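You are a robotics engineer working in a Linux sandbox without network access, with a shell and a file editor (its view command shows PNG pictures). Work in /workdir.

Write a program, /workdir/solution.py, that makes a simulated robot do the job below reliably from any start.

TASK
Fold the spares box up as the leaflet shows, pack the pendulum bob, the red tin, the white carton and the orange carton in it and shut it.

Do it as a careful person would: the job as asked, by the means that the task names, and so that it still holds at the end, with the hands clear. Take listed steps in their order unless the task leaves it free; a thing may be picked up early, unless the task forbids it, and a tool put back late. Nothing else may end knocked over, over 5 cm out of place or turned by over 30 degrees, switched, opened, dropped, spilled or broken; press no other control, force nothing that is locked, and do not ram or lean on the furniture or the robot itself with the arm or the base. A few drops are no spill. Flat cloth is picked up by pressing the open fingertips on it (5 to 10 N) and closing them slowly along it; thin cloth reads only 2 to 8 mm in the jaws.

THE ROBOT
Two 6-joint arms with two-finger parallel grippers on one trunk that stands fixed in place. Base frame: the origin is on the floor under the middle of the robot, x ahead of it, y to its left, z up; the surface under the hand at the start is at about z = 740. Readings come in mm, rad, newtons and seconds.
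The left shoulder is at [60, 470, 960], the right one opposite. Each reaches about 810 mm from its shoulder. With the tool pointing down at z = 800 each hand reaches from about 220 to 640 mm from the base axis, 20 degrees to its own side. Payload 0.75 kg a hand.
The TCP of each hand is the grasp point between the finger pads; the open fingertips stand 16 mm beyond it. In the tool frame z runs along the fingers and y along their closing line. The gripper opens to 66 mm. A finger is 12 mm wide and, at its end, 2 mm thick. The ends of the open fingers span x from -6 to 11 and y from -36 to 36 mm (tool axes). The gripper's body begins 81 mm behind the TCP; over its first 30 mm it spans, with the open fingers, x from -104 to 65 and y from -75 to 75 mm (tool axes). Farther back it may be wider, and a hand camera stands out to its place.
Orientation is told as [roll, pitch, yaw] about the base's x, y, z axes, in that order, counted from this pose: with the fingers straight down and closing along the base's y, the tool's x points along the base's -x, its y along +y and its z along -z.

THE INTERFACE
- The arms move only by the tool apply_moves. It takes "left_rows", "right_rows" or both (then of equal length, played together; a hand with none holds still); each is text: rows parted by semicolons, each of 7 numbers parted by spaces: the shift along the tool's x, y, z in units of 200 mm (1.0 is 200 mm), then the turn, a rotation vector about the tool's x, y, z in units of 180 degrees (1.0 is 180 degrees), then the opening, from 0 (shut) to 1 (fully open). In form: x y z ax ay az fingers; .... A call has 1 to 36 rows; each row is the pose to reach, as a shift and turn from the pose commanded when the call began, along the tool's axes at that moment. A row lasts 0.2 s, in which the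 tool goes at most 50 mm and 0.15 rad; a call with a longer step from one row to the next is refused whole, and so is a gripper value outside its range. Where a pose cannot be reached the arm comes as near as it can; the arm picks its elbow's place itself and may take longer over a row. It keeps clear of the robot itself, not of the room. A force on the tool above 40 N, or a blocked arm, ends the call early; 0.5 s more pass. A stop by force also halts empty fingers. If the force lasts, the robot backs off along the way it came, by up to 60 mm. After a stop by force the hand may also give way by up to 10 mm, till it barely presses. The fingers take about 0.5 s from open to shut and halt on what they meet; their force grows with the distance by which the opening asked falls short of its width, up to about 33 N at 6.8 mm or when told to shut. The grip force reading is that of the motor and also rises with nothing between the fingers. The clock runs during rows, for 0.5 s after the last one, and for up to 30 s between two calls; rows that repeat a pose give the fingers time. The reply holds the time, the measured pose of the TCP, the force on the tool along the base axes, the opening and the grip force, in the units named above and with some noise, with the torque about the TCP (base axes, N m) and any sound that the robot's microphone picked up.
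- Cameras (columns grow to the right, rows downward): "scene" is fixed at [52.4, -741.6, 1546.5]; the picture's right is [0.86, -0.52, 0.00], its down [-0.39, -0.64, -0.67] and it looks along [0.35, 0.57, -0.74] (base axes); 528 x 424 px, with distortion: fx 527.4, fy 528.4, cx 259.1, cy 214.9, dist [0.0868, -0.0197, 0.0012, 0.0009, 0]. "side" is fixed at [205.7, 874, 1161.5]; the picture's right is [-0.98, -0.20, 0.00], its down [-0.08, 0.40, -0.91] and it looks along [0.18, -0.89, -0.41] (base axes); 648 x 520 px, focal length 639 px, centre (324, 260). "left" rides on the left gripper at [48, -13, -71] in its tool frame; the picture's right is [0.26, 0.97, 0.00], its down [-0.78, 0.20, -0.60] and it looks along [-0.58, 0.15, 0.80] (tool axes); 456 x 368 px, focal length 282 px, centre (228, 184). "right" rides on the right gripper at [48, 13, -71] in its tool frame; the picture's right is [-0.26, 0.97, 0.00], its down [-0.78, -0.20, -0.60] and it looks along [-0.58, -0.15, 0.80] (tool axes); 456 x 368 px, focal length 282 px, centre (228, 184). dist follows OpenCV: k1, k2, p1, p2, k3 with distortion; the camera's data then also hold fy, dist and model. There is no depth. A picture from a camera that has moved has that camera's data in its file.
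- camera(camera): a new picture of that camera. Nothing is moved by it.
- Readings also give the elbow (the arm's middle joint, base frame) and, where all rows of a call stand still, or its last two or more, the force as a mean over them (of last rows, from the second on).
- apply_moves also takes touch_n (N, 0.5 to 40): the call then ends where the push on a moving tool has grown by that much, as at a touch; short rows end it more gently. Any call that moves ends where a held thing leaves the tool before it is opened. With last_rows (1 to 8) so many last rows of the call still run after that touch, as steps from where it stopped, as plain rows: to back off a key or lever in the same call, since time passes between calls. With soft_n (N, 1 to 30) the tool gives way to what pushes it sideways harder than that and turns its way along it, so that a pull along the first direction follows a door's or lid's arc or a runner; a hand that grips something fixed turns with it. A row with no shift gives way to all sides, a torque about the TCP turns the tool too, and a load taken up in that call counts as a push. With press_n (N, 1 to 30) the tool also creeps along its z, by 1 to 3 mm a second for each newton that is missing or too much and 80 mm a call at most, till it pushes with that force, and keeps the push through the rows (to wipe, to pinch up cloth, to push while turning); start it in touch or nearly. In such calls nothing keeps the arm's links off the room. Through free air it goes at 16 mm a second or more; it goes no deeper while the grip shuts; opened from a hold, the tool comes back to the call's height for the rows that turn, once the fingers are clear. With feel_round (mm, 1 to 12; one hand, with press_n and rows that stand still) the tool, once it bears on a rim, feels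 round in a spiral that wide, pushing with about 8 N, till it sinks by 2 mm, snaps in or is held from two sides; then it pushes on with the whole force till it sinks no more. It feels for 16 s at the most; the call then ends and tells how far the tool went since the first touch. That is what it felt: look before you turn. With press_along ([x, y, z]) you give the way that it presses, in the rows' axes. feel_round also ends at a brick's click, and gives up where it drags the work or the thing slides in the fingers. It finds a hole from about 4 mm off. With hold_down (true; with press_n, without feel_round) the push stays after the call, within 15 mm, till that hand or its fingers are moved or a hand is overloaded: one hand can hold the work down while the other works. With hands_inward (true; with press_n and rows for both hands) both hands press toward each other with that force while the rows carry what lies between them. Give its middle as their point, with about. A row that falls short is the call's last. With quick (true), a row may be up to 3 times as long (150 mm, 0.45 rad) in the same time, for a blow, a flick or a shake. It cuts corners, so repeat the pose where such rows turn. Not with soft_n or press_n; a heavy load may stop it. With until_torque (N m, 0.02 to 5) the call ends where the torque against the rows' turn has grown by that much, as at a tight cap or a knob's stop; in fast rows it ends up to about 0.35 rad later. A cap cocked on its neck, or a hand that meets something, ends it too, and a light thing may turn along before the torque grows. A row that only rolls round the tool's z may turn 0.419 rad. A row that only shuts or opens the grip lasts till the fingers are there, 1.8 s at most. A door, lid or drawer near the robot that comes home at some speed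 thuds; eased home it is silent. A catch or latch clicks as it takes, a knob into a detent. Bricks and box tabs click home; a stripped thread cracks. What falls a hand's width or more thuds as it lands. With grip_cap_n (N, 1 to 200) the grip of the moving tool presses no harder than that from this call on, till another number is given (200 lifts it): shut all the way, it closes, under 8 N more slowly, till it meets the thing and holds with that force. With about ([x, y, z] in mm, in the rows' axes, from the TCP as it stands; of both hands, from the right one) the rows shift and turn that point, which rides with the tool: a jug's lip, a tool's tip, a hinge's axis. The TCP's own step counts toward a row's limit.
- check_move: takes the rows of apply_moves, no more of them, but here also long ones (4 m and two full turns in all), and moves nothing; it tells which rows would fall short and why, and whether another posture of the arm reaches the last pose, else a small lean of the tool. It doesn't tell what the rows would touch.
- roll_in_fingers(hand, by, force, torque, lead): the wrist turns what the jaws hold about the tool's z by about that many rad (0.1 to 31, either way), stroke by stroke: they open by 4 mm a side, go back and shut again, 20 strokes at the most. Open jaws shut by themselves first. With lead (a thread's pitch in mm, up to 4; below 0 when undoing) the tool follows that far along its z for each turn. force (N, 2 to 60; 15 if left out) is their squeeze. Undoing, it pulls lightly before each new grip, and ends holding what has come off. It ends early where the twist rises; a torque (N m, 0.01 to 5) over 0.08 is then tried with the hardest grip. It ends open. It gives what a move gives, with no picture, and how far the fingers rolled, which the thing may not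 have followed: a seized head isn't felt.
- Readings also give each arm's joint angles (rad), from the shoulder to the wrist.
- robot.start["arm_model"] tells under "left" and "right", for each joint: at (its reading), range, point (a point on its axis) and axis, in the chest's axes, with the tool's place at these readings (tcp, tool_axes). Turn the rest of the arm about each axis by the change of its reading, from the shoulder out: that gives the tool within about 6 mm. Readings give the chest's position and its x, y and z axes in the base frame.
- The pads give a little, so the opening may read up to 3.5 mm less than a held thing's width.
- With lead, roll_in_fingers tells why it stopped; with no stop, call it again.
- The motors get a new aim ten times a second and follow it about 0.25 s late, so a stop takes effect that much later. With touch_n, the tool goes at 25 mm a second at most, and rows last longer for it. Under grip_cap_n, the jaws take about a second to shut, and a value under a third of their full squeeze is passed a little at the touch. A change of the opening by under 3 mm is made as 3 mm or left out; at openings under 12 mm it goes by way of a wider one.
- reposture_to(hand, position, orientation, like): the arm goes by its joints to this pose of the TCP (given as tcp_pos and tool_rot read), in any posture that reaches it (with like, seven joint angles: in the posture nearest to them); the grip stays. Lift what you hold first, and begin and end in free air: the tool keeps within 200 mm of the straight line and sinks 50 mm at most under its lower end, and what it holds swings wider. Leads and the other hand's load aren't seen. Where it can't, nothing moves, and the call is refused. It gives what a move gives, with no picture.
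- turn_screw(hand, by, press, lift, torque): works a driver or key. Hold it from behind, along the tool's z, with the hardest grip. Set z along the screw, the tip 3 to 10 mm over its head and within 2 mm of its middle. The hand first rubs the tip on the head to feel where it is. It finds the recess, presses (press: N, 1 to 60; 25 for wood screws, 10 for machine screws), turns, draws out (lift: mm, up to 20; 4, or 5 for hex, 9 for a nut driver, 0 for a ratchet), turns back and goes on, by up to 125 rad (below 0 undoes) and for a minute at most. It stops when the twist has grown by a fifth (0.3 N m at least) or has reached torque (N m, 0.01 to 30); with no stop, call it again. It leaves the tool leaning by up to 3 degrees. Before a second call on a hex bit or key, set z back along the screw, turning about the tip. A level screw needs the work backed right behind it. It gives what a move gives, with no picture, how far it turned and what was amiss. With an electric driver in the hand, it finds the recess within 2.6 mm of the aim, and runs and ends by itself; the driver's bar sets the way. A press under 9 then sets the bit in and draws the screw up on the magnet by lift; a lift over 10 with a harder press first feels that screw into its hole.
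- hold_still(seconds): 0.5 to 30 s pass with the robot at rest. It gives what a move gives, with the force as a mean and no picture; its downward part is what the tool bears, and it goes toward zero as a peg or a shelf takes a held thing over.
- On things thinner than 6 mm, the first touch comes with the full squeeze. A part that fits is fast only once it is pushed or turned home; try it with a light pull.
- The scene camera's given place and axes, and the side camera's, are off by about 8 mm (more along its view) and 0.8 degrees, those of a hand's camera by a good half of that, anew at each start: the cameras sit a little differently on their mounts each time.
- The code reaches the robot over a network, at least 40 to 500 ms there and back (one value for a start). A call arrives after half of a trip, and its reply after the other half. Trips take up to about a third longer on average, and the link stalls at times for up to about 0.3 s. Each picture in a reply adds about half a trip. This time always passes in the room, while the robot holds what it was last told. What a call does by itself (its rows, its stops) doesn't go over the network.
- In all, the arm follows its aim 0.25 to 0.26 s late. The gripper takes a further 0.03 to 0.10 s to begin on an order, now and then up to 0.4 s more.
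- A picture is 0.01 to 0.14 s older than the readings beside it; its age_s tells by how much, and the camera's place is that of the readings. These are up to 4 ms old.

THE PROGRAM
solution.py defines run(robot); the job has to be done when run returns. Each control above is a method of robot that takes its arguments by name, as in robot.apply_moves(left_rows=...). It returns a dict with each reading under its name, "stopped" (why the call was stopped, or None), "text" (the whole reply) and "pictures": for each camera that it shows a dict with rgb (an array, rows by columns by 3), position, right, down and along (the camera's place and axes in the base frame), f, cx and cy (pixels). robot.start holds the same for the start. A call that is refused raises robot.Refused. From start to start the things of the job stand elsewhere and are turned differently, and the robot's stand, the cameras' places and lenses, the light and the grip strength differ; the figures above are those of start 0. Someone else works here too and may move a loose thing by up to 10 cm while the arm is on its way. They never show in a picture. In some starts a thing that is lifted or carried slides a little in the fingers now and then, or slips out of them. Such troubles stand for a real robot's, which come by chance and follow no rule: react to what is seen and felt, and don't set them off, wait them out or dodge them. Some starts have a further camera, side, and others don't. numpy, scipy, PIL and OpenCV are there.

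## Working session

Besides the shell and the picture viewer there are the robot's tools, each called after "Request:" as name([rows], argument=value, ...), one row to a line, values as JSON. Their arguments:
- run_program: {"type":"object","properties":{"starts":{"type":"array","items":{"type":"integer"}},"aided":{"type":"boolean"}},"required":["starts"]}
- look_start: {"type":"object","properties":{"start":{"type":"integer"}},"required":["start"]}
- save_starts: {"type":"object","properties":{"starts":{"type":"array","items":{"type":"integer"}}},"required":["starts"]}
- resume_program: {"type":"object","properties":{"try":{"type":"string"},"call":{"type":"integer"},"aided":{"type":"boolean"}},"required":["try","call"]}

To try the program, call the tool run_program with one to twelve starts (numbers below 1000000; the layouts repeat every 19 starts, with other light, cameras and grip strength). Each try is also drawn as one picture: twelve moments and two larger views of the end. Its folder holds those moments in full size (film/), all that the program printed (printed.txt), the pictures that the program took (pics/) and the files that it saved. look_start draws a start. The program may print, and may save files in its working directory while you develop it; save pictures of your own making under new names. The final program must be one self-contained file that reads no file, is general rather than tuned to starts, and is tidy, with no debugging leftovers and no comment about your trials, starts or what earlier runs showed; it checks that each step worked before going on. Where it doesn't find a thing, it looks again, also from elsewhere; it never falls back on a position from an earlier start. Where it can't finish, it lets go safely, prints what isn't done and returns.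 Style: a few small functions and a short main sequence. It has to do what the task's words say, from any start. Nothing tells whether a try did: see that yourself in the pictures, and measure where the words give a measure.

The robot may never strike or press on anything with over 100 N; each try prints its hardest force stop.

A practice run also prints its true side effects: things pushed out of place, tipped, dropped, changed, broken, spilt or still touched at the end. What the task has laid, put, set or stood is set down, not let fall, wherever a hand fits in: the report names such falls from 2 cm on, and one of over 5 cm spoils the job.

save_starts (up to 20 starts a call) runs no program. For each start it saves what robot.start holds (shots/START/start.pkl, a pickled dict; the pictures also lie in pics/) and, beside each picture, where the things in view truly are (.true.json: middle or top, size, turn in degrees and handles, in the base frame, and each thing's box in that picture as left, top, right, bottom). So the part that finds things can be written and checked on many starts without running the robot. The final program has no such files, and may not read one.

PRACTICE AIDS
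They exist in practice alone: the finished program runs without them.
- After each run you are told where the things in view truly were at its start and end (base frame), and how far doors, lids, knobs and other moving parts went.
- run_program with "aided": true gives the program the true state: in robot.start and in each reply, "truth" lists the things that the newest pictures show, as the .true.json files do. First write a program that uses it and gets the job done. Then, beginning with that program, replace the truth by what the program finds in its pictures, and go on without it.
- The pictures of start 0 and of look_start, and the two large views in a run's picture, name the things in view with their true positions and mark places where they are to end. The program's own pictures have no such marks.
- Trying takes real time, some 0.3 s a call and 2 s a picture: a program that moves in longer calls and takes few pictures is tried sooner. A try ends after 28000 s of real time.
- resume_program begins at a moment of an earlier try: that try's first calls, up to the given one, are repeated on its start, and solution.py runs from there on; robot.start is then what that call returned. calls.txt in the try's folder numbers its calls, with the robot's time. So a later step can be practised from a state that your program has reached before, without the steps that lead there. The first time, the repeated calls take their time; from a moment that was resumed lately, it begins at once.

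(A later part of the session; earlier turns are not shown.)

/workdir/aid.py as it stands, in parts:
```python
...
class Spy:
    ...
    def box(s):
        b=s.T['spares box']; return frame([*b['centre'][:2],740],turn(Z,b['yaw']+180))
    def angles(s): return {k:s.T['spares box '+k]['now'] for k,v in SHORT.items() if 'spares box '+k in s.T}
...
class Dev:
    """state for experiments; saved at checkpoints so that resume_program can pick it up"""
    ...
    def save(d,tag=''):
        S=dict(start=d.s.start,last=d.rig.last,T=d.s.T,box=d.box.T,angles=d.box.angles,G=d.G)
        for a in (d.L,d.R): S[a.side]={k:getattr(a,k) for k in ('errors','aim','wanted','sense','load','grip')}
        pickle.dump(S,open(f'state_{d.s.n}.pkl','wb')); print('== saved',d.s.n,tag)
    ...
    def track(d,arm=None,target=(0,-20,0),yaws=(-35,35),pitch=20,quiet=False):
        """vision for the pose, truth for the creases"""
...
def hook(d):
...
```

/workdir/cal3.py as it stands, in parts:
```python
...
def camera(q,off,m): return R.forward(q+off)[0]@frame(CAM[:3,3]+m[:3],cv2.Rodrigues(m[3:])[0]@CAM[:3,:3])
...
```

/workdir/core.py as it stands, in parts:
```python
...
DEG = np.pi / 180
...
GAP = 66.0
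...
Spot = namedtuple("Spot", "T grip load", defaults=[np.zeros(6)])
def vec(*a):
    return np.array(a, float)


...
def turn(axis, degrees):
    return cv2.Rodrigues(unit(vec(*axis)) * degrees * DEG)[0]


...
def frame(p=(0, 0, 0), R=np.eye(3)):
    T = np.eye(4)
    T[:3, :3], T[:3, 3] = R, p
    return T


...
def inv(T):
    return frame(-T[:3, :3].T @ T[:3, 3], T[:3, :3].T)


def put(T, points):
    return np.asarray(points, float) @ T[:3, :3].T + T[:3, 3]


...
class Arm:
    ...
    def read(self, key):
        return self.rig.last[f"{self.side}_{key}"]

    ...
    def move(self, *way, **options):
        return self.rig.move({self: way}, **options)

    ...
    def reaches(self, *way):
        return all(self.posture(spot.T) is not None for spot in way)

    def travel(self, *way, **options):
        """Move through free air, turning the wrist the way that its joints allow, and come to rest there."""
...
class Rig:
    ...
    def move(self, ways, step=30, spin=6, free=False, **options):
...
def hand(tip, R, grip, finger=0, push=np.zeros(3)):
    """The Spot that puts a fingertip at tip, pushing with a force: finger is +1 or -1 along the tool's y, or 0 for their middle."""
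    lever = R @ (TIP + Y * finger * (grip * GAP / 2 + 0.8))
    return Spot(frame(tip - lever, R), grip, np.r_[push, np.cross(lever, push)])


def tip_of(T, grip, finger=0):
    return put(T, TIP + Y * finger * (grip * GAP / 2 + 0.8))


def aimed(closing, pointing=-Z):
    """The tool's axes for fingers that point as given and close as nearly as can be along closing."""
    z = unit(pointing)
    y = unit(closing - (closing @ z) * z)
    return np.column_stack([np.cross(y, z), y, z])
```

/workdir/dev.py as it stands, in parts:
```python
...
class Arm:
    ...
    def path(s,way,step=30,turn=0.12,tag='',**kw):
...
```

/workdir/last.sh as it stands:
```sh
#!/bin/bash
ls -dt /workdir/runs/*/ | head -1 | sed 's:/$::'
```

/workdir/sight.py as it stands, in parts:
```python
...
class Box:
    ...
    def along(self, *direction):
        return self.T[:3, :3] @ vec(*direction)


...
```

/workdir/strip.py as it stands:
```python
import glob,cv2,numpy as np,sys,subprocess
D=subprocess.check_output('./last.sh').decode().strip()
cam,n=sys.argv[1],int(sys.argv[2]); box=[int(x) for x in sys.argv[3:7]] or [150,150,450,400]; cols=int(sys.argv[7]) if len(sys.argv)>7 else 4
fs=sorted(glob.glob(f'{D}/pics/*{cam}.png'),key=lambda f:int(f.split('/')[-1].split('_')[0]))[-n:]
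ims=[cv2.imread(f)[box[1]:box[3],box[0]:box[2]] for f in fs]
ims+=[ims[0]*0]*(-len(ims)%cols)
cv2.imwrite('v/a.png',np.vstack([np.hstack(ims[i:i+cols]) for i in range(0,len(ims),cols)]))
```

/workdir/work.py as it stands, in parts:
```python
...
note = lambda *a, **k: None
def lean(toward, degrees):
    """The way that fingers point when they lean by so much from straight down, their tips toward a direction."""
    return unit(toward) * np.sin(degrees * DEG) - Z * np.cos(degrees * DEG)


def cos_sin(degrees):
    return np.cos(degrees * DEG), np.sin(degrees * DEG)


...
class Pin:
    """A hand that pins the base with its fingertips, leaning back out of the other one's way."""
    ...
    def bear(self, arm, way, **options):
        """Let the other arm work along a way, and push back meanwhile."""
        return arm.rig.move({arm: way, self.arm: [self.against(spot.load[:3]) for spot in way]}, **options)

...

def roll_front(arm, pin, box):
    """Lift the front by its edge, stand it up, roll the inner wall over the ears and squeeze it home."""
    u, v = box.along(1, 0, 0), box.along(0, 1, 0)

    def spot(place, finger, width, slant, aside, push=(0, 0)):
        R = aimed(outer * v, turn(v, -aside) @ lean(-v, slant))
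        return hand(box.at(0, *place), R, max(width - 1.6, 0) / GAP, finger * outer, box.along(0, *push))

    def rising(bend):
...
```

```bash
cd /workdir; python3 - <<'E'
s=open('work.py').read()
i=s.index('def roll_front')
s=s[:i]+'''class Front:
    """A hand at the front wall, its fingers closing across it."""

    def __init__(self, arm, box):
        self.arm, self.box = arm, box
        for self.outer in (1, -1):
            if arm.reaches(self.spot((195, 1), 1, 36, 28, 0), self.spot((88, 85), 1, 36, 28, 15)):
                break

    def spot(self, place, finger, width, slant, aside, push=(0, 0)):
        v = self.box.along(0, 1, 0)
        R = aimed(self.outer * v, turn(v, -aside) @ lean(-v, slant))
        return hand(self.box.at(0, *place), R, max(width - 1.6, 0) / GAP, finger * self.outer, self.box.along(0, *push))


def raise_front(arm, pin, box):
    """Scoop the front up by its raised edge and stand it up."""
    spot = Front(arm, box).spot

    def rising(bend, push=1):
        c, s = cos_sin(bend)
        push *= np.interp(bend, (15, 40, 90), (6, 4, 3))
        overlap = np.interp(bend, (5, 45), (8, 17))
        return spot((86.5 + 102 * c - overlap * np.interp(bend, (60, 90), (0.5, -0.1)), max(102 * s - overlap, 1)), 1, 36, 28, bend / 6, (-push, 0))
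    arm.travel(spot((195, 70), 1, 36, 28, 0))
    arm.move(spot((195, 10), 1, 36, 28, 0), spot((195, 1), 1, 36, 28, 0), spot((195, 1), 1, 36, 28, 0, (0, -1)), step=14)
    pin.bear(arm, [spot((185, 1), 1, 36, 28, 0, (-2, -1)), rising(5)], step=4)
    note("front", "push")
    pin.bear(arm, [rising(bend) for bend in (5, 5.5, 6, 7, 8, 9, 10.5, 12, *range(14, 97, 2))])
    note("front", "up")
    pin.bear(arm, [rising(bend, 0) for bend in range(90, 45, -8)])
    arm.move(spot((160, 125), 1, 36, 28, 8), free=True)


def roll_front(arm, pin, box):
    """Stand the front up with the inner finger, roll the inner wall over the ears and squeeze it home."""
    spot = Front(arm, box).spot

    def rising(bend, clear=0, lift=0, push=3):
        c, s = cos_sin(bend)
        return spot((86.5 + 92 * c + clear + np.interp(bend, (55, 85), (6, 1.5)), 86 * s + lift), -1, 50, 28, 15, (-push, 0))

    def rolling(bend):
        c, s = cos_sin(bend)
        place = vec(np.interp(bend, (0, 20, 140, 180), (86.5, 84.7, 84.7, 79.7)), np.interp(bend, (140, 180), (57, 53))) + 30 * vec(-s, c) + 1.5 * vec(c, s)
        slant = np.interp(bend, (100, 150), (28, 0))
        width = min(50, (np.interp(bend, (60, 100), (100, 87)) - place[0]) / cos_sin(slant)[0]) if bend > 60 else 50
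        return spot(place, -1, width, slant, 15, (-7 * max(c, 0), -7 * s))
    start = box.angles["front wall"] + 3
    arm.travel(rising(start, 14, 60, 0))
    arm.move(rising(start, 14, 0, 0), rising(start, 0, 0, 0), step=14)
    pin.bear(arm, [rising(bend) for bend in np.linspace(start, 90, 12)])
    note("front", "up")
    for a in range(0, 180, 30):
        way = [rolling(bend) for bend in np.linspace(a + 5, a + 30, 6)]
        pin.bear(arm, way)
        note("roll", a + 30)
    arm.move(way[-1]._replace(grip=0), way[-1]._replace(grip=0))
    note("roll", "squeeze")
    arm.move(way[-1]._replace(grip=0.4), way[-1]._replace(grip=0.4))
    note("roll", "free")
    arm.move(way[-1]._replace(grip=0.4, T=frame(Z * 90) @ way[-1].T), free=True)
'''
open('work.py','w').write(s)
E
cat > solution.py <<'E'
import sys; sys.path.insert(0,'/workdir')
from aid import *
from work import *
@guard
def run(s):
    d=Dev(s,('054_start14',326)); R,L=d.R,d.L; hook(d); s.hide=('RB','LB')
    R.move(Spot(frame(Z*60)@R.pose,R.grip),free=True)
    pin=Pin(R,d.box,(0,-35),(0,-1),30); d.track(L,target=(0,90,0))
    raise_front(L,pin,d.box)
    d.track(L,target=(0,90,0)); d.save()
    roll_front(L,pin,d.box)
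    d.track(L,target=(0,60,0))
    d.save(); s.camera(camera='side'); s.camera(camera='scene')
E
```

```text
(no output)
```

Request:
resume_program(try="054_start14", call=326, aided=true)

```text
start 14: the program ran to its end; ended at 661 s after 47 calls; force stops 0; side effects: wp is still touched; picture: runs/055_start14/film.png
truly, at the start (base frame, mm): spares box middle [365.0, -130.0, 741.0], turned 171.0 degrees; pendulum bob middle [343.0, 99.0, 749.0], turned -134.0 degrees; spares box inside top [365.0, -131.0, 743.0], turned 171.0 degrees; red tin middle [439.0, 160.0, 749.0], turned 12.0 degrees; white carton middle [322.0, 244.0, 749.0], turned 73.0 degrees; orange carton middle [583.0, -30.0, 750.0], turned -1.0 degrees; spares box right side middle [255.0, -112.0, 741.0], turned to 0.0 degrees (shut 90.0, open 0.0); spares box back wall middle [348.0, -240.0, 741.0], turned to -0.0 degrees (shut 90.0, open 0.0); spares box front wall middle [382.0, -20.0, 741.0], turned to -0.0 degrees (shut 90.0, open 0.0); spares box right back ear middle [238.0, -222.0, 741.0], turned to 0.0 degrees (shut 90.0, open 0.0); spares box left side middle [475.0, -147.0, 741.0], turned to 0.0 degrees (shut 90.0, open 0.0); spares box right front ear middle [273.0, -1.0, 741.0], turned to -0.0 degrees (shut 90.0, open 0.0); spares box wall top middle [387.0, 8.0, 741.0], turned to -0.0 degrees (shut 90.0, open 0.0); spares box left back ear middle [458.0, -256.0, 741.0], turned to 0.0 degrees (shut 90.0, open 0.0); spares box inner wall middle [391.0, 35.0, 741.0], turned to 0.0 degrees (shut 90.0, open 0.0); spares box left front ear middle [492.0, -36.0, 741.0], turned to -0.0 degrees (shut 90.0, open 0.0)
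truly, at the end (base frame, mm): spares box middle [394.0, -110.0, 741.0], turned -179.0 degrees; pendulum bob middle [343.0, 110.0, 749.0], turned -132.0 degrees; spares box inside top [394.0, -112.0, 743.0], turned -179.0 degrees; red tin middle [439.0, 160.0, 749.0], turned 12.0 degrees; white carton middle [322.0, 244.0, 749.0], turned 73.0 degrees; orange carton middle [583.0, -30.0, 750.0], turned -1.0 degrees; spares box back wall middle [396.0, -221.0, 741.0], turned to 0.1 degrees (shut 90.0, open 0.0); spares box left back ear middle [458.0, -196.0, 769.0], turned to 81.4 degrees (shut 90.0, open 0.0); spares box left side middle [483.0, -109.0, 766.0], turned to 84.1 degrees (shut 90.0, open 0.0); spares box right side middle [305.0, -112.0, 766.0], turned to 84.1 degrees (shut 90.0, open 0.0); spares box right back ear middle [308.0, -222.0, 766.0], turned to 0.9 degrees (shut 90.0, open 0.0); spares box left front ear middle [453.0, -22.0, 769.0], turned to 82.7 degrees (shut 90.0, open 0.0); spares box right front ear middle [333.0, -24.0, 769.0], turned to 82.7 degrees (shut 90.0, open 0.0); spares box front wall middle [393.0, -8.0, 761.0], turned to 51.6 degrees (shut 90.0, open 0.0); spares box inner wall middle [393.0, -3.0, 806.0], turned to 63.9 degrees (shut 90.0, open 0.0); spares box wall top middle [392.0, 9.0, 783.0], turned to 7.6 degrees (shut 90.0, open 0.0)
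truly, parts that move: spares box right side turns from 90 (shut) to 0 (open) degrees: 0 at the start, 0 to 142.4 on the way, 84.1 at the end; spares box back wall turns from 90 (shut) to 0 (open) degrees: -0 at the start, -2.1 to 0.1 on the way, 0.1 at the end; spares box front wall turns from 90 (shut) to 0 (open) degrees: -0 at the start, -0.2 to 91 on the way, 51.6 at the end; spares box right back ear turns from 90 (shut) to 0 (open) degrees: 0 at the start, -17.7 to 2.6 on the way, 0.9 at the end; spares box left side turns from 90 (shut) to 0 (open) degrees: 0 at the start, 0 to 142 on the way, 84.1 at the end; spares box right front ear turns from 90 (shut) to 0 (open) degrees: -0 at the start, -17.7 to 157 on the way, 82.7 at the end; spares box wall top turns from 90 (shut) to 0 (open) degrees: -0 at the start, -0 to 20.4 on the way, 7.6 at the end; spares box left back ear turns from 90 (shut) to 0 (open) degrees: 0 at the start, -16.4 to 156.9 on the way, 81.4 at the end
```

```bash
cd /workdir; cat $(./last.sh)/log.txt; python3 strip.py side 12
```

```text
333 track [-1.7 -0.5  0.1  0.  -0.  -0.7] 100 {'I': 0.2, 'RS': 0.3, 'LS': 0.0, 'RF': -0.1, 'LF': 0.0, 'LB': 0.0} box 392 -108 2 | I~12.8 RS=85.1 LS=85.0 RF=81.3 LF=77.7
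337 front push [ -1.5 179.5   5. ] [ -2.  147.9  21.9] [ 6 -4 -5] [ 1 -3 13] gL 34.3 0.7 box 392 -108 2 | F=2.0 T=1.8 I=15.5 RS=85.1 LS=85.0 RF=81.3 LF=77.7  
340 front up [ 0.2 74.8 88. ] [ -4.5  43.2 104.2] [-6 14  1] [-3 -2 12] gL 34.3 0.7 box 392 -108 2 | F=87.4 T=6.8 I=21.8 RS=82.4 LS=80.1 RF=89.1 LF=89.0  
346 track [-0.1 -0.6  0.1  0.  -0.  -0.2] 183 {'F': 0.8, 'T': -0.7, 'I': -0.4, 'RS': -0.3, 'LS': 0.2, 'RF': 0.0, 'LF': -0.7, 'LB': -0.3} box 392 -108 2 | F=41.9 T=1.4 I=14.6 RS=82.4 LS=80.1 RF=81.4 LF=77.9
== saved 346 
350 front up [  6.3 127.6  68.2] [-0.2 84.9 90.4] [-7 11  2] [ 1 -2 14] gL 47.0 0.1 box 392 -108 2 | F=84.1 T=3.8 I=17.3 RS=81.1 LS=78.8 RF=88.4 LF=88.1  
352 roll 30 [  0.4 106.2  66.5] [-6.5 63.6 88.8] [-7 13  4] [-1 -4 13] gL 47.0 0.0 box 392 -108 2 | F=90.8 T=9.4 I=26.1 RS=81.0 LS=78.8 RF=91.9 LF=91.6  
354 roll 60 [ 0.4 97.8 53.9] [-6.2 54.9 76.2] [-6  9  7] [ 1 -2 13] gL 47.2 1.3 box 392 -108 2 | F=91.0 T=18.0 I=39.8 RS=81.0 LS=78.8 RF=93.9 LF=93.2  
356 roll 90 [-0.3 88.5 39.9] [-5.6 52.9 57.8] [-7  7  9] [-1  1 11] gL 38.6 1.4 box 392 -108 2 | F=89.4 T=20.4 I=73.1 RS=81.0 LS=79.0 RF=90.7 LF=91.3  
358 roll 120 [-0.7 85.7 42.5] [-3.5 54.4 51.5] [-11  16  15] [ 0  2 10] gL 31.1 6.7 box 393 -108 2 | F=90.8 T=15.0 I=92.2 RS=81.0 LS=80.4 RF=92.3 LF=91.8  
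360 roll 150 [-2.2 84.6 45.1] [-2.7 56.3 45.4] [-12  19  17] [ 1  0 12] gL 26.7 30.2 box 393 -109 1 | F=90.7 T=15.6 I=104.9 RS=82.2 LS=82.1 RF=91.3 LF=91.3  
362 roll 180 [-1.4 84.1 45. ] [-1.3 61.8 45.5] [ 1 -7 13] [ 0  0 11] gL 20.8 27.1 box 394 -110 1 | F=90.6 T=15.0 I=113.0 RS=83.4 LS=83.4 RF=91.0 LF=91.0  
364 roll squeeze [-0.4 84.3 44.7] [-0.4 63.5 45.1] [-4  0 13] [-1  0 12] gL 19.2 28.9 box 394 -110 1 | F=90.6 T=15.0 I=116.0 RS=83.9 LS=83.9 RF=90.8 LF=90.8  
366 roll free [ 0.9 86.7 42.9] [ 0.9 58.1 43.8] [-3  1  7] [ 0  0 12] gL 27.0 1.6 box 394 -110 1 | F=88.3 T=14.4 I=111.3 RS=84.1 LS=84.1 RF=89.3 LF=89.3  
371 track [ 0.1 -0.3 -0.  -0.  -0.  -0.1] 188 {'F': -0.1, 'T': -0.0, 'I': 0.0, 'RS': -1.3, 'LS': 0.2, 'RF': -0.0, 'LF': 0.0, 'LB': -0.3} box 394 -110 1 | F=51.6 T=7.6 I=63.9 RS=84.1 LS=84.1 RF=82.7 LF=82.7
== saved 371 
```

```bash
cd /workdir; python3 - <<'E'
s=open('work.py').read()
i=s.index('    def rolling(bend):')
s=s[:i]+'''    def rolling(bend, ahead=0):
        c, s = cos_sin(bend)
        v, z = vec(84.7, 57) + 37 * vec(-s, c) + 1.5 * vec(c, s)
        slant = np.interp(bend, (90, 130), (28, 0))
        width = min(52, (np.interp(bend, (60, 100), (100, 88)) - v) / cos_sin(slant)[0]) if bend > 60 else 52
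        return spot((v, z - ahead), -1, width, slant, 15, (-7 * max(c, 0), -7 * s))
    start = box.angles["front wall"] + 3
    arm.travel(rising(start, 14, 60, 0))
    arm.move(rising(start, 14, 0, 0), rising(start, 0, 0, 0), step=14)
    pin.bear(arm, [rising(bend) for bend in np.linspace(start, 90, 12)])
    note("front", "up")
    pin.bear(arm, [rolling(bend) for bend in range(0, 101, 5)])
    note("roll", 100)
    bend, ahead = 100, 0
    for _ in range(14):
        height = put(inv(box.T), tip_of(arm.pose, arm.read("grip_width") / GAP, -front.outer))[2]
        reached = 90 + np.arcsin(np.clip((58 - height) / 37, 0, 1)) / DEG
        if height < 27:
            break
        ahead = np.clip(ahead + (3 if reached < bend - 4 else -1), 0, 14)
        bend = max(reached + 9, 100)
        pin.bear(arm, [rolling(bend, ahead)])
        note("roll", f"{reached:.0f} {ahead}")
    way = [spot((88, 24), 1, width, 0, 15, (0, -3)) for width in np.linspace(arm.grip * GAP, 0, 8)]
    for k in (0, 2, 4, 6):
        arm.move(*way[k:k + 2])
        note("roll", "squeeze")
    arm.move(way[-1]._replace(grip=0.4), way[-1]._replace(grip=0.4))
    note("roll", "free")
    arm.move(way[-1]._replace(grip=0.4, T=frame(Z * 90) @ way[-1].T), free=True)
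'''
s=s.replace('''squeeze it home."""
    spot = Front(arm, box).spot
''','''squeeze it home."""
    front = Front(arm, box)
    spot = front.spot
''')
s=s.replace("-1, 50, 28, 15, (-push, 0))","-1, 52, 28, 15, (-push, 0))")
open('work.py','w').write(s)
E
cat > solution.py <<'E'
import sys; sys.path.insert(0,'/workdir')
from aid import *
from work import *
@guard
def run(s):
    d=Dev(s,('055_start14',346)); R,L=d.R,d.L; hook(d); s.hide=('RB','LB')
    R.move(Spot(frame(Z*60)@R.pose,R.grip),free=True)
    pin=Pin(R,d.box,(0,-35),(0,-1),30); d.track(L,target=(0,90,0))
    roll_front(L,pin,d.box)
    d.track(L,target=(0,60,0))
    d.save(); s.camera(camera='side'); s.camera(camera='scene')
E
```

```text
(no output)
```

Request:
resume_program(try="055_start14", call=346, aided=true)

```text
start 14: the program ran to its end; ended at 687 s after 52 calls; force stops 0; side effects: wp left back ear is still touched; picture: runs/056_start14/film.png
truly, at the start (base frame, mm): spares box middle [365.0, -130.0, 741.0], turned 171.0 degrees; pendulum bob middle [343.0, 99.0, 749.0], turned -134.0 degrees; spares box inside top [365.0, -131.0, 743.0], turned 171.0 degrees; red tin middle [439.0, 160.0, 749.0], turned 12.0 degrees; white carton middle [322.0, 244.0, 749.0], turned 73.0 degrees; orange carton middle [583.0, -30.0, 750.0], turned -1.0 degrees; spares box right side middle [255.0, -112.0, 741.0], turned to 0.0 degrees (shut 90.0, open 0.0); spares box back wall middle [348.0, -240.0, 741.0], turned to -0.0 degrees (shut 90.0, open 0.0); spares box front wall middle [382.0, -20.0, 741.0], turned to -0.0 degrees (shut 90.0, open 0.0); spares box right back ear middle [238.0, -222.0, 741.0], turned to 0.0 degrees (shut 90.0, open 0.0); spares box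 left side middle [475.0, -147.0, 741.0], turned to 0.0 degrees (shut 90.0, open 0.0); spares box right front ear middle [273.0, -1.0, 741.0], turned to -0.0 degrees (shut 90.0, open 0.0); spares box wall top middle [387.0, 8.0, 741.0], turned to -0.0 degrees (shut 90.0, open 0.0); spares box left back ear middle [458.0, -256.0, 741.0], turned to 0.0 degrees (shut 90.0, open 0.0); spares box inner wall middle [391.0, 35.0, 741.0], turned to 0.0 degrees (shut 90.0, open 0.0); spares box left front ear middle [492.0, -36.0, 741.0], turned to -0.0 degrees (shut 90.0, open 0.0)
truly, at the end (base frame, mm): spares box middle [389.0, -97.0, 742.0], turned -177.0 degrees; pendulum bob middle [343.0, 110.0, 749.0], turned -132.0 degrees; spares box inside top [389.0, -99.0, 743.0], turned -177.0 degrees; red tin middle [439.0, 160.0, 749.0], turned 12.0 degrees; white carton middle [322.0, 244.0, 749.0], turned 73.0 degrees; orange carton middle [583.0, -30.0, 750.0], turned -1.0 degrees; spares box back wall middle [395.0, -208.0, 742.0], turned to -0.1 degrees (shut 90.0, open 0.0); spares box left back ear middle [456.0, -183.0, 768.0], turned to 76.3 degrees (shut 90.0, open 0.0); spares box left side middle [478.0, -92.0, 766.0], turned to 84.9 degrees (shut 90.0, open 0.0); spares box right side middle [301.0, -102.0, 766.0], turned to 85.0 degrees (shut 90.0, open 0.0); spares box right back ear middle [307.0, -213.0, 766.0], turned to 0.9 degrees (shut 90.0, open 0.0); spares box left front ear middle [444.0, -7.0, 769.0], turned to 83.3 degrees (shut 90.0, open 0.0); spares box right front ear middle [325.0, -14.0, 768.0], turned to 83.4 degrees (shut 90.0, open 0.0); spares box inner wall middle [384.0, -1.0, 797.0], turned to 73.1 degrees (shut 90.0, open 0.0);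 spares box front wall middle [383.0, 5.0, 761.0], turned to 51.5 degrees (shut 90.0, open 0.0); spares box lid middle [401.0, -314.0, 742.0], turned to 0.0 degrees (shut 90.0, open 0.0)
truly, parts that move: spares box right side turns from 90 (shut) to 0 (open) degrees: 0 at the start, 0 to 87.8 on the way, 85 at the end; spares box back wall turns from 90 (shut) to 0 (open) degrees: -0 at the start, -0.1 to 0.1 on the way, -0.1 at the end; spares box front wall turns from 90 (shut) to 0 (open) degrees: -0 at the start, -0 to 90.8 on the way, 51.5 at the end; spares box right back ear turns from 90 (shut) to 0 (open) degrees: 0 at the start, 0 to 0.9 on the way, 0.9 at the end; spares box left side turns from 90 (shut) to 0 (open) degrees: 0 at the start, 0 to 87.8 on the way, 84.9 at the end; spares box right front ear turns from 90 (shut) to 0 (open) degrees: -0 at the start, -0 to 92.5 on the way, 83.4 at the end; spares box wall top turns from 90 (shut) to 0 (open) degrees: -0 at the start, -0 to 58.9 on the way, 31 at the end; spares box left back ear turns from 90 (shut) to 0 (open) degrees: 0 at the start, 0 to 81.5 on the way, 76.3 at the end
```

```bash
cd /workdir; cat $(./last.sh)/log.txt; python3 strip.py side 16
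```

```text
353 track [-0.2 -1.2 -0.1  0.  -0.  -0.2] 171 {'F': 0.6, 'T': -0.8, 'I': -0.6, 'RS': 0.3, 'LS': -0.2, 'RF': 0.0, 'LF': -0.4, 'LB': 0.6} box 391 -110 2 | F=41.2 T=1.3 I~14.6 RS=82.4 LS=80.1 RF=81.4 LF=77.9
357 front up [  6.  130.6  66.8] [-1.  84.3 90.9] [-8 12  2] [ 1 -1 10] gL 51.0 0.1 box 391 -110 2 | F=84.6 T=3.9 I=17.5 RS=81.0 LS=78.8 RF=88.5 LF=88.3  
359 roll 100 [-1.1 88.1 37.3] [-5.6 48.4 51.4] [-7 12  9] [ 2  1 11] gL 40.8 0.8 box 391 -109 2 | F=90.8 T=13.4 I=88.8 RS=81.0 LS=79.8 RF=92.5 LF=91.9  
361 roll 100 0 [-1.4 87.8 39.1] [-4.4 48.8 48.2] [-9 14 10] [ 3  1 11] gL 38.6 1.3 box 391 -109 2 | F=90.7 T=13.9 I=95.0 RS=81.0 LS=80.7 RF=91.8 LF=91.5  
363 roll 105 0 [-1.5 88.3 37.8] [-3.8 49.9 44.4] [-8 13  9] [ 0  0 11] gL 37.5 6.2 box 391 -109 2 | F=90.6 T=13.7 I=100.0 RS=81.5 LS=81.4 RF=91.3 LF=91.3  
365 roll 111 0 [-1.5 88.4 38.4] [-3.1 51.4 42.2] [-10  16   9] [-1  0 14] gL 35.6 4.4 box 391 -109 2 | F=90.6 T=14.5 I=103.7 RS=82.1 LS=82.1 RF=91.2 LF=91.2  
367 roll 115 3 [-1.7 87.3 38.2] [-2.7 51.8 40.1] [-11  19  13] [ 1  1 13] gL 34.0 5.8 box 391 -109 2 | F=90.6 T=15.4 I=106.7 RS=82.5 LS=82.5 RF=91.1 LF=91.1  
369 roll 119 6 [-0.9 87.6 37.3] [-1.5 52.8 37.9] [-9 15 15] [ 1  0 14] gL 33.2 10.3 box 391 -109 2 | F=90.6 T=16.2 I=110.3 RS=83.2 LS=83.2 RF=91.0 LF=91.0  
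371 roll 123 9 [-1.3 87.8 34.5] [-1.6 54.6 34.1] [-12  21  16] [-1  0 13] gL 31.6 7.5 box 391 -110 2 | F=90.6 T=18.5 I=113.3 RS=83.9 LS=83.9 RF=90.9 LF=90.9  
373 roll 130 8 [ 0.3 87.5 34.1] [ 0.2 57.  34. ] [ 2 -6 11] [-1  0 14] gL 28.9 12.1 box 392 -110 2 | F=90.6 T=19.1 I=116.4 RS=84.5 LS=84.5 RF=90.8 LF=90.8  
375 roll 131 11 [ 1.6 87.4 31.3] [ 1.4 57.2 31.2] [-5  6 19] [ 0  1 13] gL 28.6 11.2 box 392 -110 1 | F=90.5 T=21.4 I=118.1 RS=84.9 LS=84.9 RF=90.7 LF=90.7  
377 roll 137 10 [ 2.2 86.8 28.2] [ 2.3 59.8 28.2] [ 2 -7  9] [-2 -1 13] gL 25.4 11.0 box 392 -110 1 | F=90.5 T=25.9 I=119.5 RS=85.7 LS=85.7 RF=90.6 LF=90.6  
379 roll 144 9 [ 3.7 86.7 27.4] [ 3.7 64.  27.5] [ 5 -9  9] [ 0 -1 14] gL 21.1 6.9 box 392 -111 1 | F=90.5 T=28.7 I=124.4 RS=86.5 LS=86.5 RF=90.0 LF=90.0  
381 roll 145 12 [ 5.  86.4 24.9] [ 4.9 64.3 25. ] [ 0 -2 16] [-2 -1 12] gL 20.5 8.4 box 392 -111 1 | F=90.5 T=32.1 I=124.9 RS=86.7 LS=86.7 RF=89.9 LF=89.9  
383 roll squeeze [ 3.8 87.9 21.6] [ 3.9 70.4 21.7] [ 14 -26  -5] [ 0  0 13] gL 15.9 5.9 box 392 -110 2 | F=90.4 T=42.8 I=123.0 RS=87.1 LS=87.1 RF=89.9 LF=89.9  
SLIP stopped in row 2 (left hand): the held thing left the tool; the commanded pose is now the measured one
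385 roll squeeze [ 2.8 88.7 20.1] [ 2.8 79.  20.1] [ 1 -3  0] [-2 -1  2] gL 8.1 29.1 box 391 -109 2 | F=90.6 T=57.6 I=121.7 RS=87.6 LS=87.6 RF=90.0 LF=90.0 stopped in row 2 (left hand): the held thing left the tool;  
387 roll squeeze [ 3.5 88.7 20.2] [ 3.4 79.  20.2] [ 10 -20   1] [-1 -1  0] gL 8.1 20.1 box 391 -109 2 | F=90.5 T=58.8 I=120.6 RS=87.7 LS=87.7 RF=90.0 LF=90.0  
389 roll squeeze [ 3.2 88.9 20.5] [ 3.1 79.2 20.5] [ 12 -22   0] [0 0 0] gL 8.1 32.8 box 391 -109 2 | F=90.5 T=58.9 I=120.5 RS=87.8 LS=87.8 RF=90.0 LF=90.0  
391 roll free [  2.1 100.   17.8] [ 1.9 72.2 17.8] [  9 -17  -2] [-1  0  0] gL 26.2 1.2 box 391 -109 2 | F=89.8 T=50.5 I=117.1 RS=87.8 LS=87.8 RF=89.6 LF=89.6  
396 track [-1.4  1.3  0.7  0.  -0.   0.2] 338 {'F': 1.2, 'T': -0.9, 'I': -2.5, 'RS': 0.4, 'LS': -0.9, 'RF': 0.0, 'LF': 0.0, 'LB': -0.4} box 389 -97 3 | F=51.5 T~31.0 I=73.1 RS=85.0 LS=84.9 RF=83.4 LF=83.3
== saved 396 
```

```bash
cd /workdir; python3 - <<'E'
s=open('work.py').read()
i=s.index('    for k in (0, 2, 4, 6):')
s=s[:i]+'''    arm.move(*way)
    note("roll", "squeeze")
'''
open('work.py','w').write(s)
E
cat > solution.py <<'E'
import sys; sys.path.insert(0,'/workdir')
from aid import *
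from work import *
import work
@guard
def run(s):
    d=Dev(s,('055_start14',346)); R,L=d.R,d.L; hook(d); s.hide=('RB','LB','LF','RF')
    R.move(Spot(frame(Z*60)@R.pose,R.grip),free=True)
    pin=Pin(R,d.box,(0,-35),(0,-1),30); d.track(L,target=(0,90,0))
    n=work.note; work.note=lambda *a:None
    roll_front(L,pin,d.box); work.note=n
    n('sq',0); d.save()
    spot=Front(L,d.box).spot
    for f in (6,12,18,24,30,36):
        L.move(spot((88,20),1,0,0,15,(0,-f)),step=3); n('down',f)
    d.save(); s.camera(camera='side'); s.camera(camera='scene')
E
```

```text
(no output)
```

Request:
resume_program(try="055_start14", call=346, aided=true)

```text
start 14: the program ran to its end; ended at 674 s after 37 calls; force stops 0; side effects: wp is still touched; wp front is still touched; wp inner is still touched; picture: runs/057_start14/film.png
truly, at the start (base frame, mm): spares box middle [365.0, -130.0, 741.0], turned 171.0 degrees; pendulum bob middle [343.0, 99.0, 749.0], turned -134.0 degrees; spares box inside top [365.0, -131.0, 743.0], turned 171.0 degrees; red tin middle [439.0, 160.0, 749.0], turned 12.0 degrees; white carton middle [322.0, 244.0, 749.0], turned 73.0 degrees; orange carton middle [583.0, -30.0, 750.0], turned -1.0 degrees; spares box right side middle [255.0, -112.0, 741.0], turned to 0.0 degrees (shut 90.0, open 0.0); spares box back wall middle [348.0, -240.0, 741.0], turned to -0.0 degrees (shut 90.0, open 0.0); spares box front wall middle [382.0, -20.0, 741.0], turned to -0.0 degrees (shut 90.0, open 0.0); spares box right back ear middle [238.0, -222.0, 741.0], turned to 0.0 degrees (shut 90.0, open 0.0); spares box left side middle [475.0, -147.0, 741.0], turned to 0.0 degrees (shut 90.0, open 0.0); spares box right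 front ear middle [273.0, -1.0, 741.0], turned to -0.0 degrees (shut 90.0, open 0.0); spares box wall top middle [387.0, 8.0, 741.0], turned to -0.0 degrees (shut 90.0, open 0.0); spares box left back ear middle [458.0, -256.0, 741.0], turned to 0.0 degrees (shut 90.0, open 0.0); spares box inner wall middle [391.0, 35.0, 741.0], turned to 0.0 degrees (shut 90.0, open 0.0); spares box left front ear middle [492.0, -36.0, 741.0], turned to -0.0 degrees (shut 90.0, open 0.0)
truly, at the end (base frame, mm): spares box middle [389.0, -108.0, 741.0], turned -177.0 degrees; pendulum bob middle [343.0, 110.0, 749.0], turned -132.0 degrees; spares box inside top [389.0, -109.0, 743.0], turned -177.0 degrees; red tin middle [439.0, 160.0, 749.0], turned 12.0 degrees; white carton middle [322.0, 244.0, 749.0], turned 73.0 degrees; orange carton middle [583.0, -30.0, 750.0], turned -1.0 degrees; spares box inner wall middle [385.0, -27.0, 769.0], turned to 118.4 degrees (shut 90.0, open 0.0); spares box front wall middle [385.0, -21.0, 766.0], turned to 90.4 degrees (shut 90.0, open 0.0); spares box wall top middle [385.0, -25.0, 792.0], turned to 61.1 degrees (shut 90.0, open 0.0); spares box left front ear middle [443.0, -22.0, 767.0], turned to 89.9 degrees (shut 90.0, open 0.0); spares box back wall middle [394.0, -219.0, 741.0], turned to 0.0 degrees (shut 90.0, open 0.0); spares box left back ear middle [453.0, -192.0, 767.0], turned to 81.4 degrees (shut 90.0, open 0.0); spares box left side middle [476.0, -103.0, 766.0], turned to 87.9 degrees (shut 90.0, open 0.0); spares box right side middle [301.0, -112.0, 766.0], turned to 87.9 degrees (shut 90.0, open 0.0); spares box right back ear middle [307.0, -222.0, 766.0], turned to 0.9 degrees (shut 90.0, open 0.0); spares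 box lid middle [399.0, -325.0, 742.0], turned to -0.0 degrees (shut 90.0, open 0.0)
truly, parts that move: spares box right side turns from 90 (shut) to 0 (open) degrees: 0 at the start, 0 to 87.9 on the way, 87.9 at the end; spares box back wall turns from 90 (shut) to 0 (open) degrees: -0 at the start, -0 to 0.1 on the way, 0 at the end; spares box front wall turns from 90 (shut) to 0 (open) degrees: -0 at the start, -0 to 90.8 on the way, 90.4 at the end; spares box right back ear turns from 90 (shut) to 0 (open) degrees: 0 at the start, 0 to 0.9 on the way, 0.9 at the end; spares box left side turns from 90 (shut) to 0 (open) degrees: 0 at the start, 0 to 87.9 on the way, 87.9 at the end; spares box right front ear turns from 90 (shut) to 0 (open) degrees: -0 at the start, -0 to 92.2 on the way, 89.9 at the end; spares box wall top turns from 90 (shut) to 0 (open) degrees: -0 at the start, -0 to 61.1 on the way, 61.1 at the end; spares box left back ear turns from 90 (shut) to 0 (open) degrees: 0 at the start, 0 to 81.5 on the way, 81.4 at the end
```

```bash
cd /workdir; cat $(./last.sh)/log.txt
```

```text
353 track [-1.1 -0.3  0.1  0.  -0.  -0.2] 181 {'F': 0.8, 'T': -0.8, 'I': -0.6, 'RS': -0.3, 'LS': 0.0, 'RF': 0.0, 'LF': -0.5, 'LB': 0.1} box 391 -110 2 | F=41.2 T=1.3 I~14.6 RS=82.4 LS=80.1
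369 sq 0 [-1.8 88.3 16.3] [-1.8 78.6 16.3] [ 13 -28  -8] [-1  1 11] gL 8.1 30.0 box 389 -108 3 | F=90.6 T=57.0 I=122.2 RS=87.5 LS=87.5  
== saved 369 
371 down 6 [-2.2 88.9 15.4] [-2.2 79.2 15.4] [  8 -17   6] [ 0  1 10] gL 8.1 31.3 box 389 -108 3 | F=90.6 T=58.3 I=121.1 RS=87.7 LS=87.7  
373 down 12 [-2.2 88.8 15.7] [-2.2 79.1 15.7] [  8 -18   8] [-2  2 10] gL 8.1 30.9 box 389 -108 3 | F=90.5 T=58.7 I=120.7 RS=87.7 LS=87.7  
375 down 18 [-2.2 88.8 15.7] [-2.2 79.1 15.7] [ 2 -6 12] [-2  0 11] gL 8.1 30.8 box 389 -108 3 | F=90.5 T=59.0 I=120.4 RS=87.8 LS=87.8  
377 down 24 [-1.  89.  16.9] [-1.  79.3 16.9] [ 1 -2 20] [ 0  1 12] gL 8.1 31.0 box 389 -108 3 | F=90.5 T=59.3 I=120.1 RS=87.8 LS=87.8  
379 down 30 [-1.1 89.2 16.3] [-1.1 79.5 16.4] [  9 -18  31] [ 0  1 10] gL 8.1 30.9 box 389 -108 3 | F=90.5 T=59.9 I=119.6 RS=87.9 LS=87.9  
381 down 36 [-1.7 89.  16.2] [-1.6 79.3 16.2] [-2  1 36] [-1  1 10] gL 8.1 30.9 box 389 -108 3 | F=90.5 T=60.7 I=118.8 RS=87.9 LS=87.9  
== saved 381 
```

```bash
cd /workdir; python3 - <<'E'
s=open('work.py').read()
i=s.index('    def rolling(bend, ahead=0):')
s=s[:i]+'''    def tipping(bend):
        c, s = cos_sin(bend)
        v, z = vec(86.5, 50.5) + 18 * vec(-s, c) + 1.5 * vec(c, s)
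        return spot((v, z), -1, np.interp(bend, (40, 95), (40, 24)), 28, 15, (-14 * max(c, 0), -16 * s))

    def rolling(bend, ahead=0):
        c, s = cos_sin(bend)
        v, z = vec(80, 52) + 35 * vec(-s, c) + 1.5 * vec(c, s)
        slant = np.interp(bend, (100, 130), (24, 0))
        return spot((v, z - ahead), -1, (88 - v) / cos_sin(slant)[0], slant, 15, (0, -7 * s))
    start = box.angles["front wall"] + 3
    arm.travel(rising(start, 14, 60, 0))
    arm.move(rising(start, 14, 0, 0), rising(start, 0, 0, 0), step=14)
    pin.bear(arm, [rising(bend) for bend in np.linspace(start, 90, 12)])
    note("front", "up")
    for a in range(0, 100, 20):
        pin.bear(arm, [tipping(bend) for bend in range(a + 5, a + 21, 5)], step=4)
        note("tip", a + 20)
    pin.bear(arm, [rolling(100)], step=4)
    note("roll", 100)
    bend, ahead = 100, 0
    for _ in range(14):
        height = put(inv(box.T), tip_of(arm.pose, arm.read("grip_width") / GAP, -front.outer))[2]
        reached = 90 + np.arcsin(np.clip((53 - height) / 35, 0, 1)) / DEG
        if height < 25:
            break
        ahead = np.clip(ahead + (3 if reached < bend - 4 else -1), 0, 14)
        bend = max(reached + 10, 100)
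        pin.bear(arm, [rolling(bend, ahead)])
        note("roll", f"{reached:.0f} {ahead}")
    way = [spot((88, 21), 1, width, 0, 15, (0, -3)) for width in np.linspace(arm.grip * GAP, 0, 8)]
    arm.move(*way)
    note("roll", "squeeze")
'''
s=s.replace("86 * s + lift), -1, 52, 28, 15, (-push, 0))","np.interp(bend, (60, 90), (86, 70)) * s + lift), -1, 40, 28, 15, (-push, 0))")
open('work.py','w').write(s)
E
cat > solution.py <<'E'
import sys; sys.path.insert(0,'/workdir')
from aid import *
from work import *
import work
@guard
def run(s):
    d=Dev(s,('055_start14',346)); R,L=d.R,d.L; hook(d); s.hide=('RB','LB','LF','RF')
    R.move(Spot(frame(Z*60)@R.pose,R.grip),free=True)
    pin=Pin(R,d.box,(0,-35),(0,-1),30); d.track(L,target=(0,90,0))
    roll_front(L,pin,d.box); n=work.note
    d.save()
    spot=Front(L,d.box).spot
    for f in (15,30):
        L.move(spot((88,20),1,0,0,15,(0,-f)),step=3); n('down',f)
    L.move(spot((84,20),0,10,0,15),spot((80,20),0,40,0,15),step=3); n('open',f)
    d.save(); s.camera(camera='side'); s.camera(camera='scene')
E
```

```text
(no output)
```

Request:
resume_program(try="055_start14", call=346, aided=true)

```text
start 14: the program ran to its end; ended at 681 s after 61 calls; force stops 0; side effects: wp front is still touched; wp inner is still touched; picture: runs/058_start14/film.png
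truly, at the start (base frame, mm): spares box middle [365.0, -130.0, 741.0], turned 171.0 degrees; pendulum bob middle [343.0, 99.0, 749.0], turned -134.0 degrees; spares box inside top [365.0, -131.0, 743.0], turned 171.0 degrees; red tin middle [439.0, 160.0, 749.0], turned 12.0 degrees; white carton middle [322.0, 244.0, 749.0], turned 73.0 degrees; orange carton middle [583.0, -30.0, 750.0], turned -1.0 degrees; spares box right side middle [255.0, -112.0, 741.0], turned to 0.0 degrees (shut 90.0, open 0.0); spares box back wall middle [348.0, -240.0, 741.0], turned to -0.0 degrees (shut 90.0, open 0.0); spares box front wall middle [382.0, -20.0, 741.0], turned to -0.0 degrees (shut 90.0, open 0.0); spares box right back ear middle [238.0, -222.0, 741.0], turned to 0.0 degrees (shut 90.0, open 0.0); spares box left side middle [475.0, -147.0, 741.0], turned to 0.0 degrees (shut 90.0, open 0.0); spares box right front ear middle [273.0, -1.0, 741.0], turned to -0.0 degrees (shut 90.0, open 0.0); spares box wall top middle [387.0, 8.0, 741.0], turned to -0.0 degrees (shut 90.0, open 0.0); spares box left back ear middle [458.0, -256.0, 741.0], turned to 0.0 degrees (shut 90.0, open 0.0); spares box inner wall middle [391.0, 35.0, 741.0], turned to 0.0 degrees (shut 90.0, open 0.0); spares box left front ear middle [492.0, -36.0, 741.0], turned to -0.0 degrees (shut 90.0, open 0.0)
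truly, at the end (base frame, mm): spares box middle [392.0, -122.0, 741.0], turned -180.0 degrees; pendulum bob middle [343.0, 110.0, 749.0], turned -132.0 degrees; spares box inside top [392.0, -123.0, 743.0], turned -180.0 degrees; red tin middle [439.0, 160.0, 749.0], turned 12.0 degrees; white carton middle [322.0, 244.0, 749.0], turned 73.0 degrees; orange carton middle [583.0, -30.0, 750.0], turned -1.0 degrees; spares box inner wall middle [392.0, -50.0, 789.0], turned to 90.0 degrees (shut 90.0, open 0.0); spares box wall top middle [392.0, -26.0, 793.0], turned to 29.3 degrees (shut 90.0, open 0.0); spares box front wall middle [392.0, -30.0, 766.0], turned to 78.5 degrees (shut 90.0, open 0.0); spares box right front ear middle [333.0, -38.0, 768.0], turned to 88.3 degrees (shut 90.0, open 0.0); spares box left front ear middle [450.0, -37.0, 768.0], turned to 88.3 degrees (shut 90.0, open 0.0); spares box left back ear middle [453.0, -209.0, 768.0], turned to 81.4 degrees (shut 90.0, open 0.0); spares box back wall middle [392.0, -233.0, 741.0], turned to 0.0 degrees (shut 90.0, open 0.0); spares box left side middle [480.0, -121.0, 766.0], turned to 86.6 degrees (shut 90.0, open 0.0); spares box right side middle [304.0, -122.0, 766.0], turned to 86.6 degrees (shut 90.0, open 0.0); spares box right back ear middle [305.0, -232.0, 766.0], turned to 0.9 degrees (shut 90.0, open 0.0)
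truly, parts that move: spares box right side turns from 90 (shut) to 0 (open) degrees: 0 at the start, 0 to 87.2 on the way, 86.6 at the end; spares box back wall turns from 90 (shut) to 0 (open) degrees: -0 at the start, -0.3 to 0.1 on the way, 0 at the end; spares box front wall turns from 90 (shut) to 0 (open) degrees: -0 at the start, -0 to 93.1 on the way, 78.5 at the end; spares box right back ear turns from 90 (shut) to 0 (open) degrees: 0 at the start, 0 to 0.9 on the way, 0.9 at the end; spares box left side turns from 90 (shut) to 0 (open) degrees: 0 at the start, 0 to 87.2 on the way, 86.6 at the end; spares box right front ear turns from 90 (shut) to 0 (open) degrees: -0 at the start, -0 to 109.8 on the way, 88.3 at the end; spares box wall top turns from 90 (shut) to 0 (open) degrees: -0 at the start, -0 to 47.9 on the way, 29.3 at the end; spares box left back ear turns from 90 (shut) to 0 (open) degrees: 0 at the start, 0 to 81.5 on the way, 81.4 at the end
```

```bash
cd /workdir; cat $(./last.sh)/log.txt
```

```text
353 track [-0.4 -0.8  0.1  0.  -0.  -0.3] 188 {'F': 0.9, 'T': -0.7, 'I': -0.5, 'RS': -0.4, 'LS': 0.3, 'RF': 0.0, 'LF': -0.9, 'LB': -0.1} box 391 -109 2 | F=41.5 T=1.3 I=14.6 RS=82.4 LS=80.1
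357 front up [  5.6 118.9  56.6] [ 0.6 85.  74.4] [-7 11  4] [-2 -2 11] gL 37.0 0.0 box 391 -109 2 | F=87.2 T=3.5 I=16.8 RS=81.0 LS=78.6  
359 tip 20 [ -3.4 104.1  55.7] [-9.2 68.6 74.9] [-7 12  5] [-2 -7 10] gL 39.2 0.2 box 390 -109 2 | F=93.1 T=11.4 I=26.5 RS=80.7 LS=78.5  
361 tip 40 [ -3.1 100.9  52. ] [-8.7 64.5 71.4] [-4  9  9] [-4 -7 12] gL 40.0 0.7 box 390 -109 2 | F=93.1 T=17.1 I=33.6 RS=80.7 LS=78.4  
363 tip 60 [-4.9 94.3 47. ] [-9.4 64.  62.8] [-3  5 12] [-4 -4 10] gL 32.9 2.9 box 390 -109 2 | F=89.9 T=40.3 I=35.9 RS=80.8 LS=79.5  
365 tip 80 [-5.3 91.2 40.7] [-9.2 64.8 53.8] [-3  3 12] [-3 -1 12] gL 28.1 3.3 box 390 -109 2 | F=88.1 T=44.5 I=68.2 RS=83.1 LS=83.4  
SLIP stopped in row 4 (left hand): the held thing left the tool; the commanded pose is now the measured one
367 tip 100 [-6.  88.9 36.8] [-9.1 65.6 48.4] [ 2 -3  0] [-1 -2  1] gL 24.6 6.2 box 390 -109 2 | F=87.3 T=34.9 I=92.1 RS=84.6 LS=84.6 stopped in row 4 (left hand): the held thing left the tool;  
369 roll 100 [ 3.8 84.8 42. ] [-1.3 42.  60.7] [-8 15  3] [-1 -2  0] gL 45.4 1.3 box 393 -111 1 | F=90.6 T=26.0 I=61.5 RS=84.6 LS=84.6  
371 roll 90 3 [ 6.4 83.4 42.6] [ 1.3 40.5 61.5] [-9 15  6] [1 0 0] gL 45.6 1.3 box 394 -113 0 | F=90.6 T=26.1 I=61.2 RS=84.6 LS=84.6  
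373 roll 90 6 [ 6.9 82.7 41.5] [ 1.7 39.8 60.5] [-8 14  6] [ 1 -1  0] gL 45.6 1.4 box 394 -114 0 | F=90.6 T=26.1 I=62.5 RS=84.6 LS=84.6  
375 roll 90 9 [ 6.3 81.2 38.6] [ 1.1 38.5 57.6] [-7 11  5] [1 1 1] gL 45.4 1.1 box 394 -115 0 | F=90.6 T=27.2 I=66.3 RS=84.6 LS=84.6  
377 roll 90 12 [ 6.7 80.5 37.4] [ 1.5 37.9 56.5] [-5  9  5] [0 0 0] gL 45.4 1.0 box 394 -115 0 | F=90.6 T=28.1 I=67.5 RS=84.6 LS=84.6  
379 roll 90 14 [ 6.5 81.2 34. ] [ 1.3 38.5 53. ] [-6 12  6] [1 0 1] gL 45.4 0.7 box 394 -115 0 | F=90.5 T=29.1 I=70.3 RS=84.6 LS=84.6  
381 roll 90 14 [ 6.9 80.3 34.3] [ 1.7 37.9 53.3] [-3  7  5] [0 0 0] gL 45.1 0.5 box 394 -115 0 | F=90.6 T=29.3 I=70.3 RS=84.6 LS=84.6  
383 roll 90 14 [ 6.9 80.3 34.3] [ 1.7 37.9 53.3] [-5  8  4] [ 1 -1  1] gL 45.1 0.6 box 394 -116 0 | F=90.6 T=29.3 I=70.3 RS=84.6 LS=84.6  
385 roll 90 14 [ 6.9 80.3 34.3] [ 1.7 37.9 53.3] [-4  8  4] [1 0 2] gL 45.1 0.6 box 394 -116 0 | F=90.6 T=29.3 I=70.3 RS=84.6 LS=84.6  
387 roll 90 14 [ 6.9 80.3 34.3] [ 1.7 37.9 53.3] [-4  9  4] [ 1 -1  0] gL 45.1 0.4 box 394 -116 0 | F=90.6 T=29.3 I=70.3 RS=84.6 LS=84.6  
389 roll 90 14 [ 6.9 80.3 34.3] [ 1.7 37.9 53.3] [-3  7  4] [0 0 2] gL 45.1 1.1 box 394 -116 0 | F=90.6 T=29.3 I=70.3 RS=84.6 LS=84.6  
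391 roll 90 14 [ 6.9 80.3 34.3] [ 1.7 37.9 53.3] [-3  7  5] [ 1 -1  0] gL 45.1 0.6 box 394 -116 0 | F=90.6 T=29.3 I=70.3 RS=84.6 LS=84.6  
393 roll 90 14 [ 7.1 80.  34.7] [ 1.9 37.6 53.6] [-4  7  5] [1 0 0] gL 45.1 0.6 box 394 -116 0 | F=90.6 T=29.4 I=70.3 RS=84.6 LS=84.6  
395 roll 90 14 [ 7.1 80.  34.7] [ 1.9 37.6 53.6] [-3  6  4] [ 1 -2  1] gL 45.1 0.6 box 394 -116 0 | F=90.6 T=29.4 I=70.3 RS=84.6 LS=84.6  
397 roll 90 14 [ 6.9 80.3 33.5] [ 1.7 37.9 52.4] [-3  6  5] [1 0 1] gL 45.1 0.6 box 394 -116 0 | F=90.6 T=29.4 I=70.3 RS=84.6 LS=84.6  
399 roll squeeze [ 1.5 81.1 40.4] [ 1.6 65.2 41.1] [ 12 -22  -1] [1 0 0] gL 14.3 25.6 box 390 -116 0 | F=89.4 T=39.2 I=114.0 RS=86.0 LS=85.9  
== saved 399 
401 down 15 [ 1.6 80.9 41.4] [ 1.7 67.4 41.9] [-6 12  8] [0 0 0] gL 11.9 18.6 box 390 -115 0 | F=90.2 T=41.1 I=122.5 RS=86.8 LS=86.8  
403 down 30 [ 2.2 81.3 40.1] [ 2.2 70.5 40.5] [ 0  2 25] [-1  1  1] gL 9.2 33.3 box 390 -115 0 | F=90.5 T=47.9 I=123.6 RS=87.2 LS=87.2  
405 open 30 [ 4.1 85.4 46. ] [ 4.3 45.7 47.8] [-11  20   3] [1 0 1] gL 38.1 0.2 box 392 -121 0 | F=78.6 T=29.3 I=90.0 RS=86.6 LS=86.6  
== saved 405 
```

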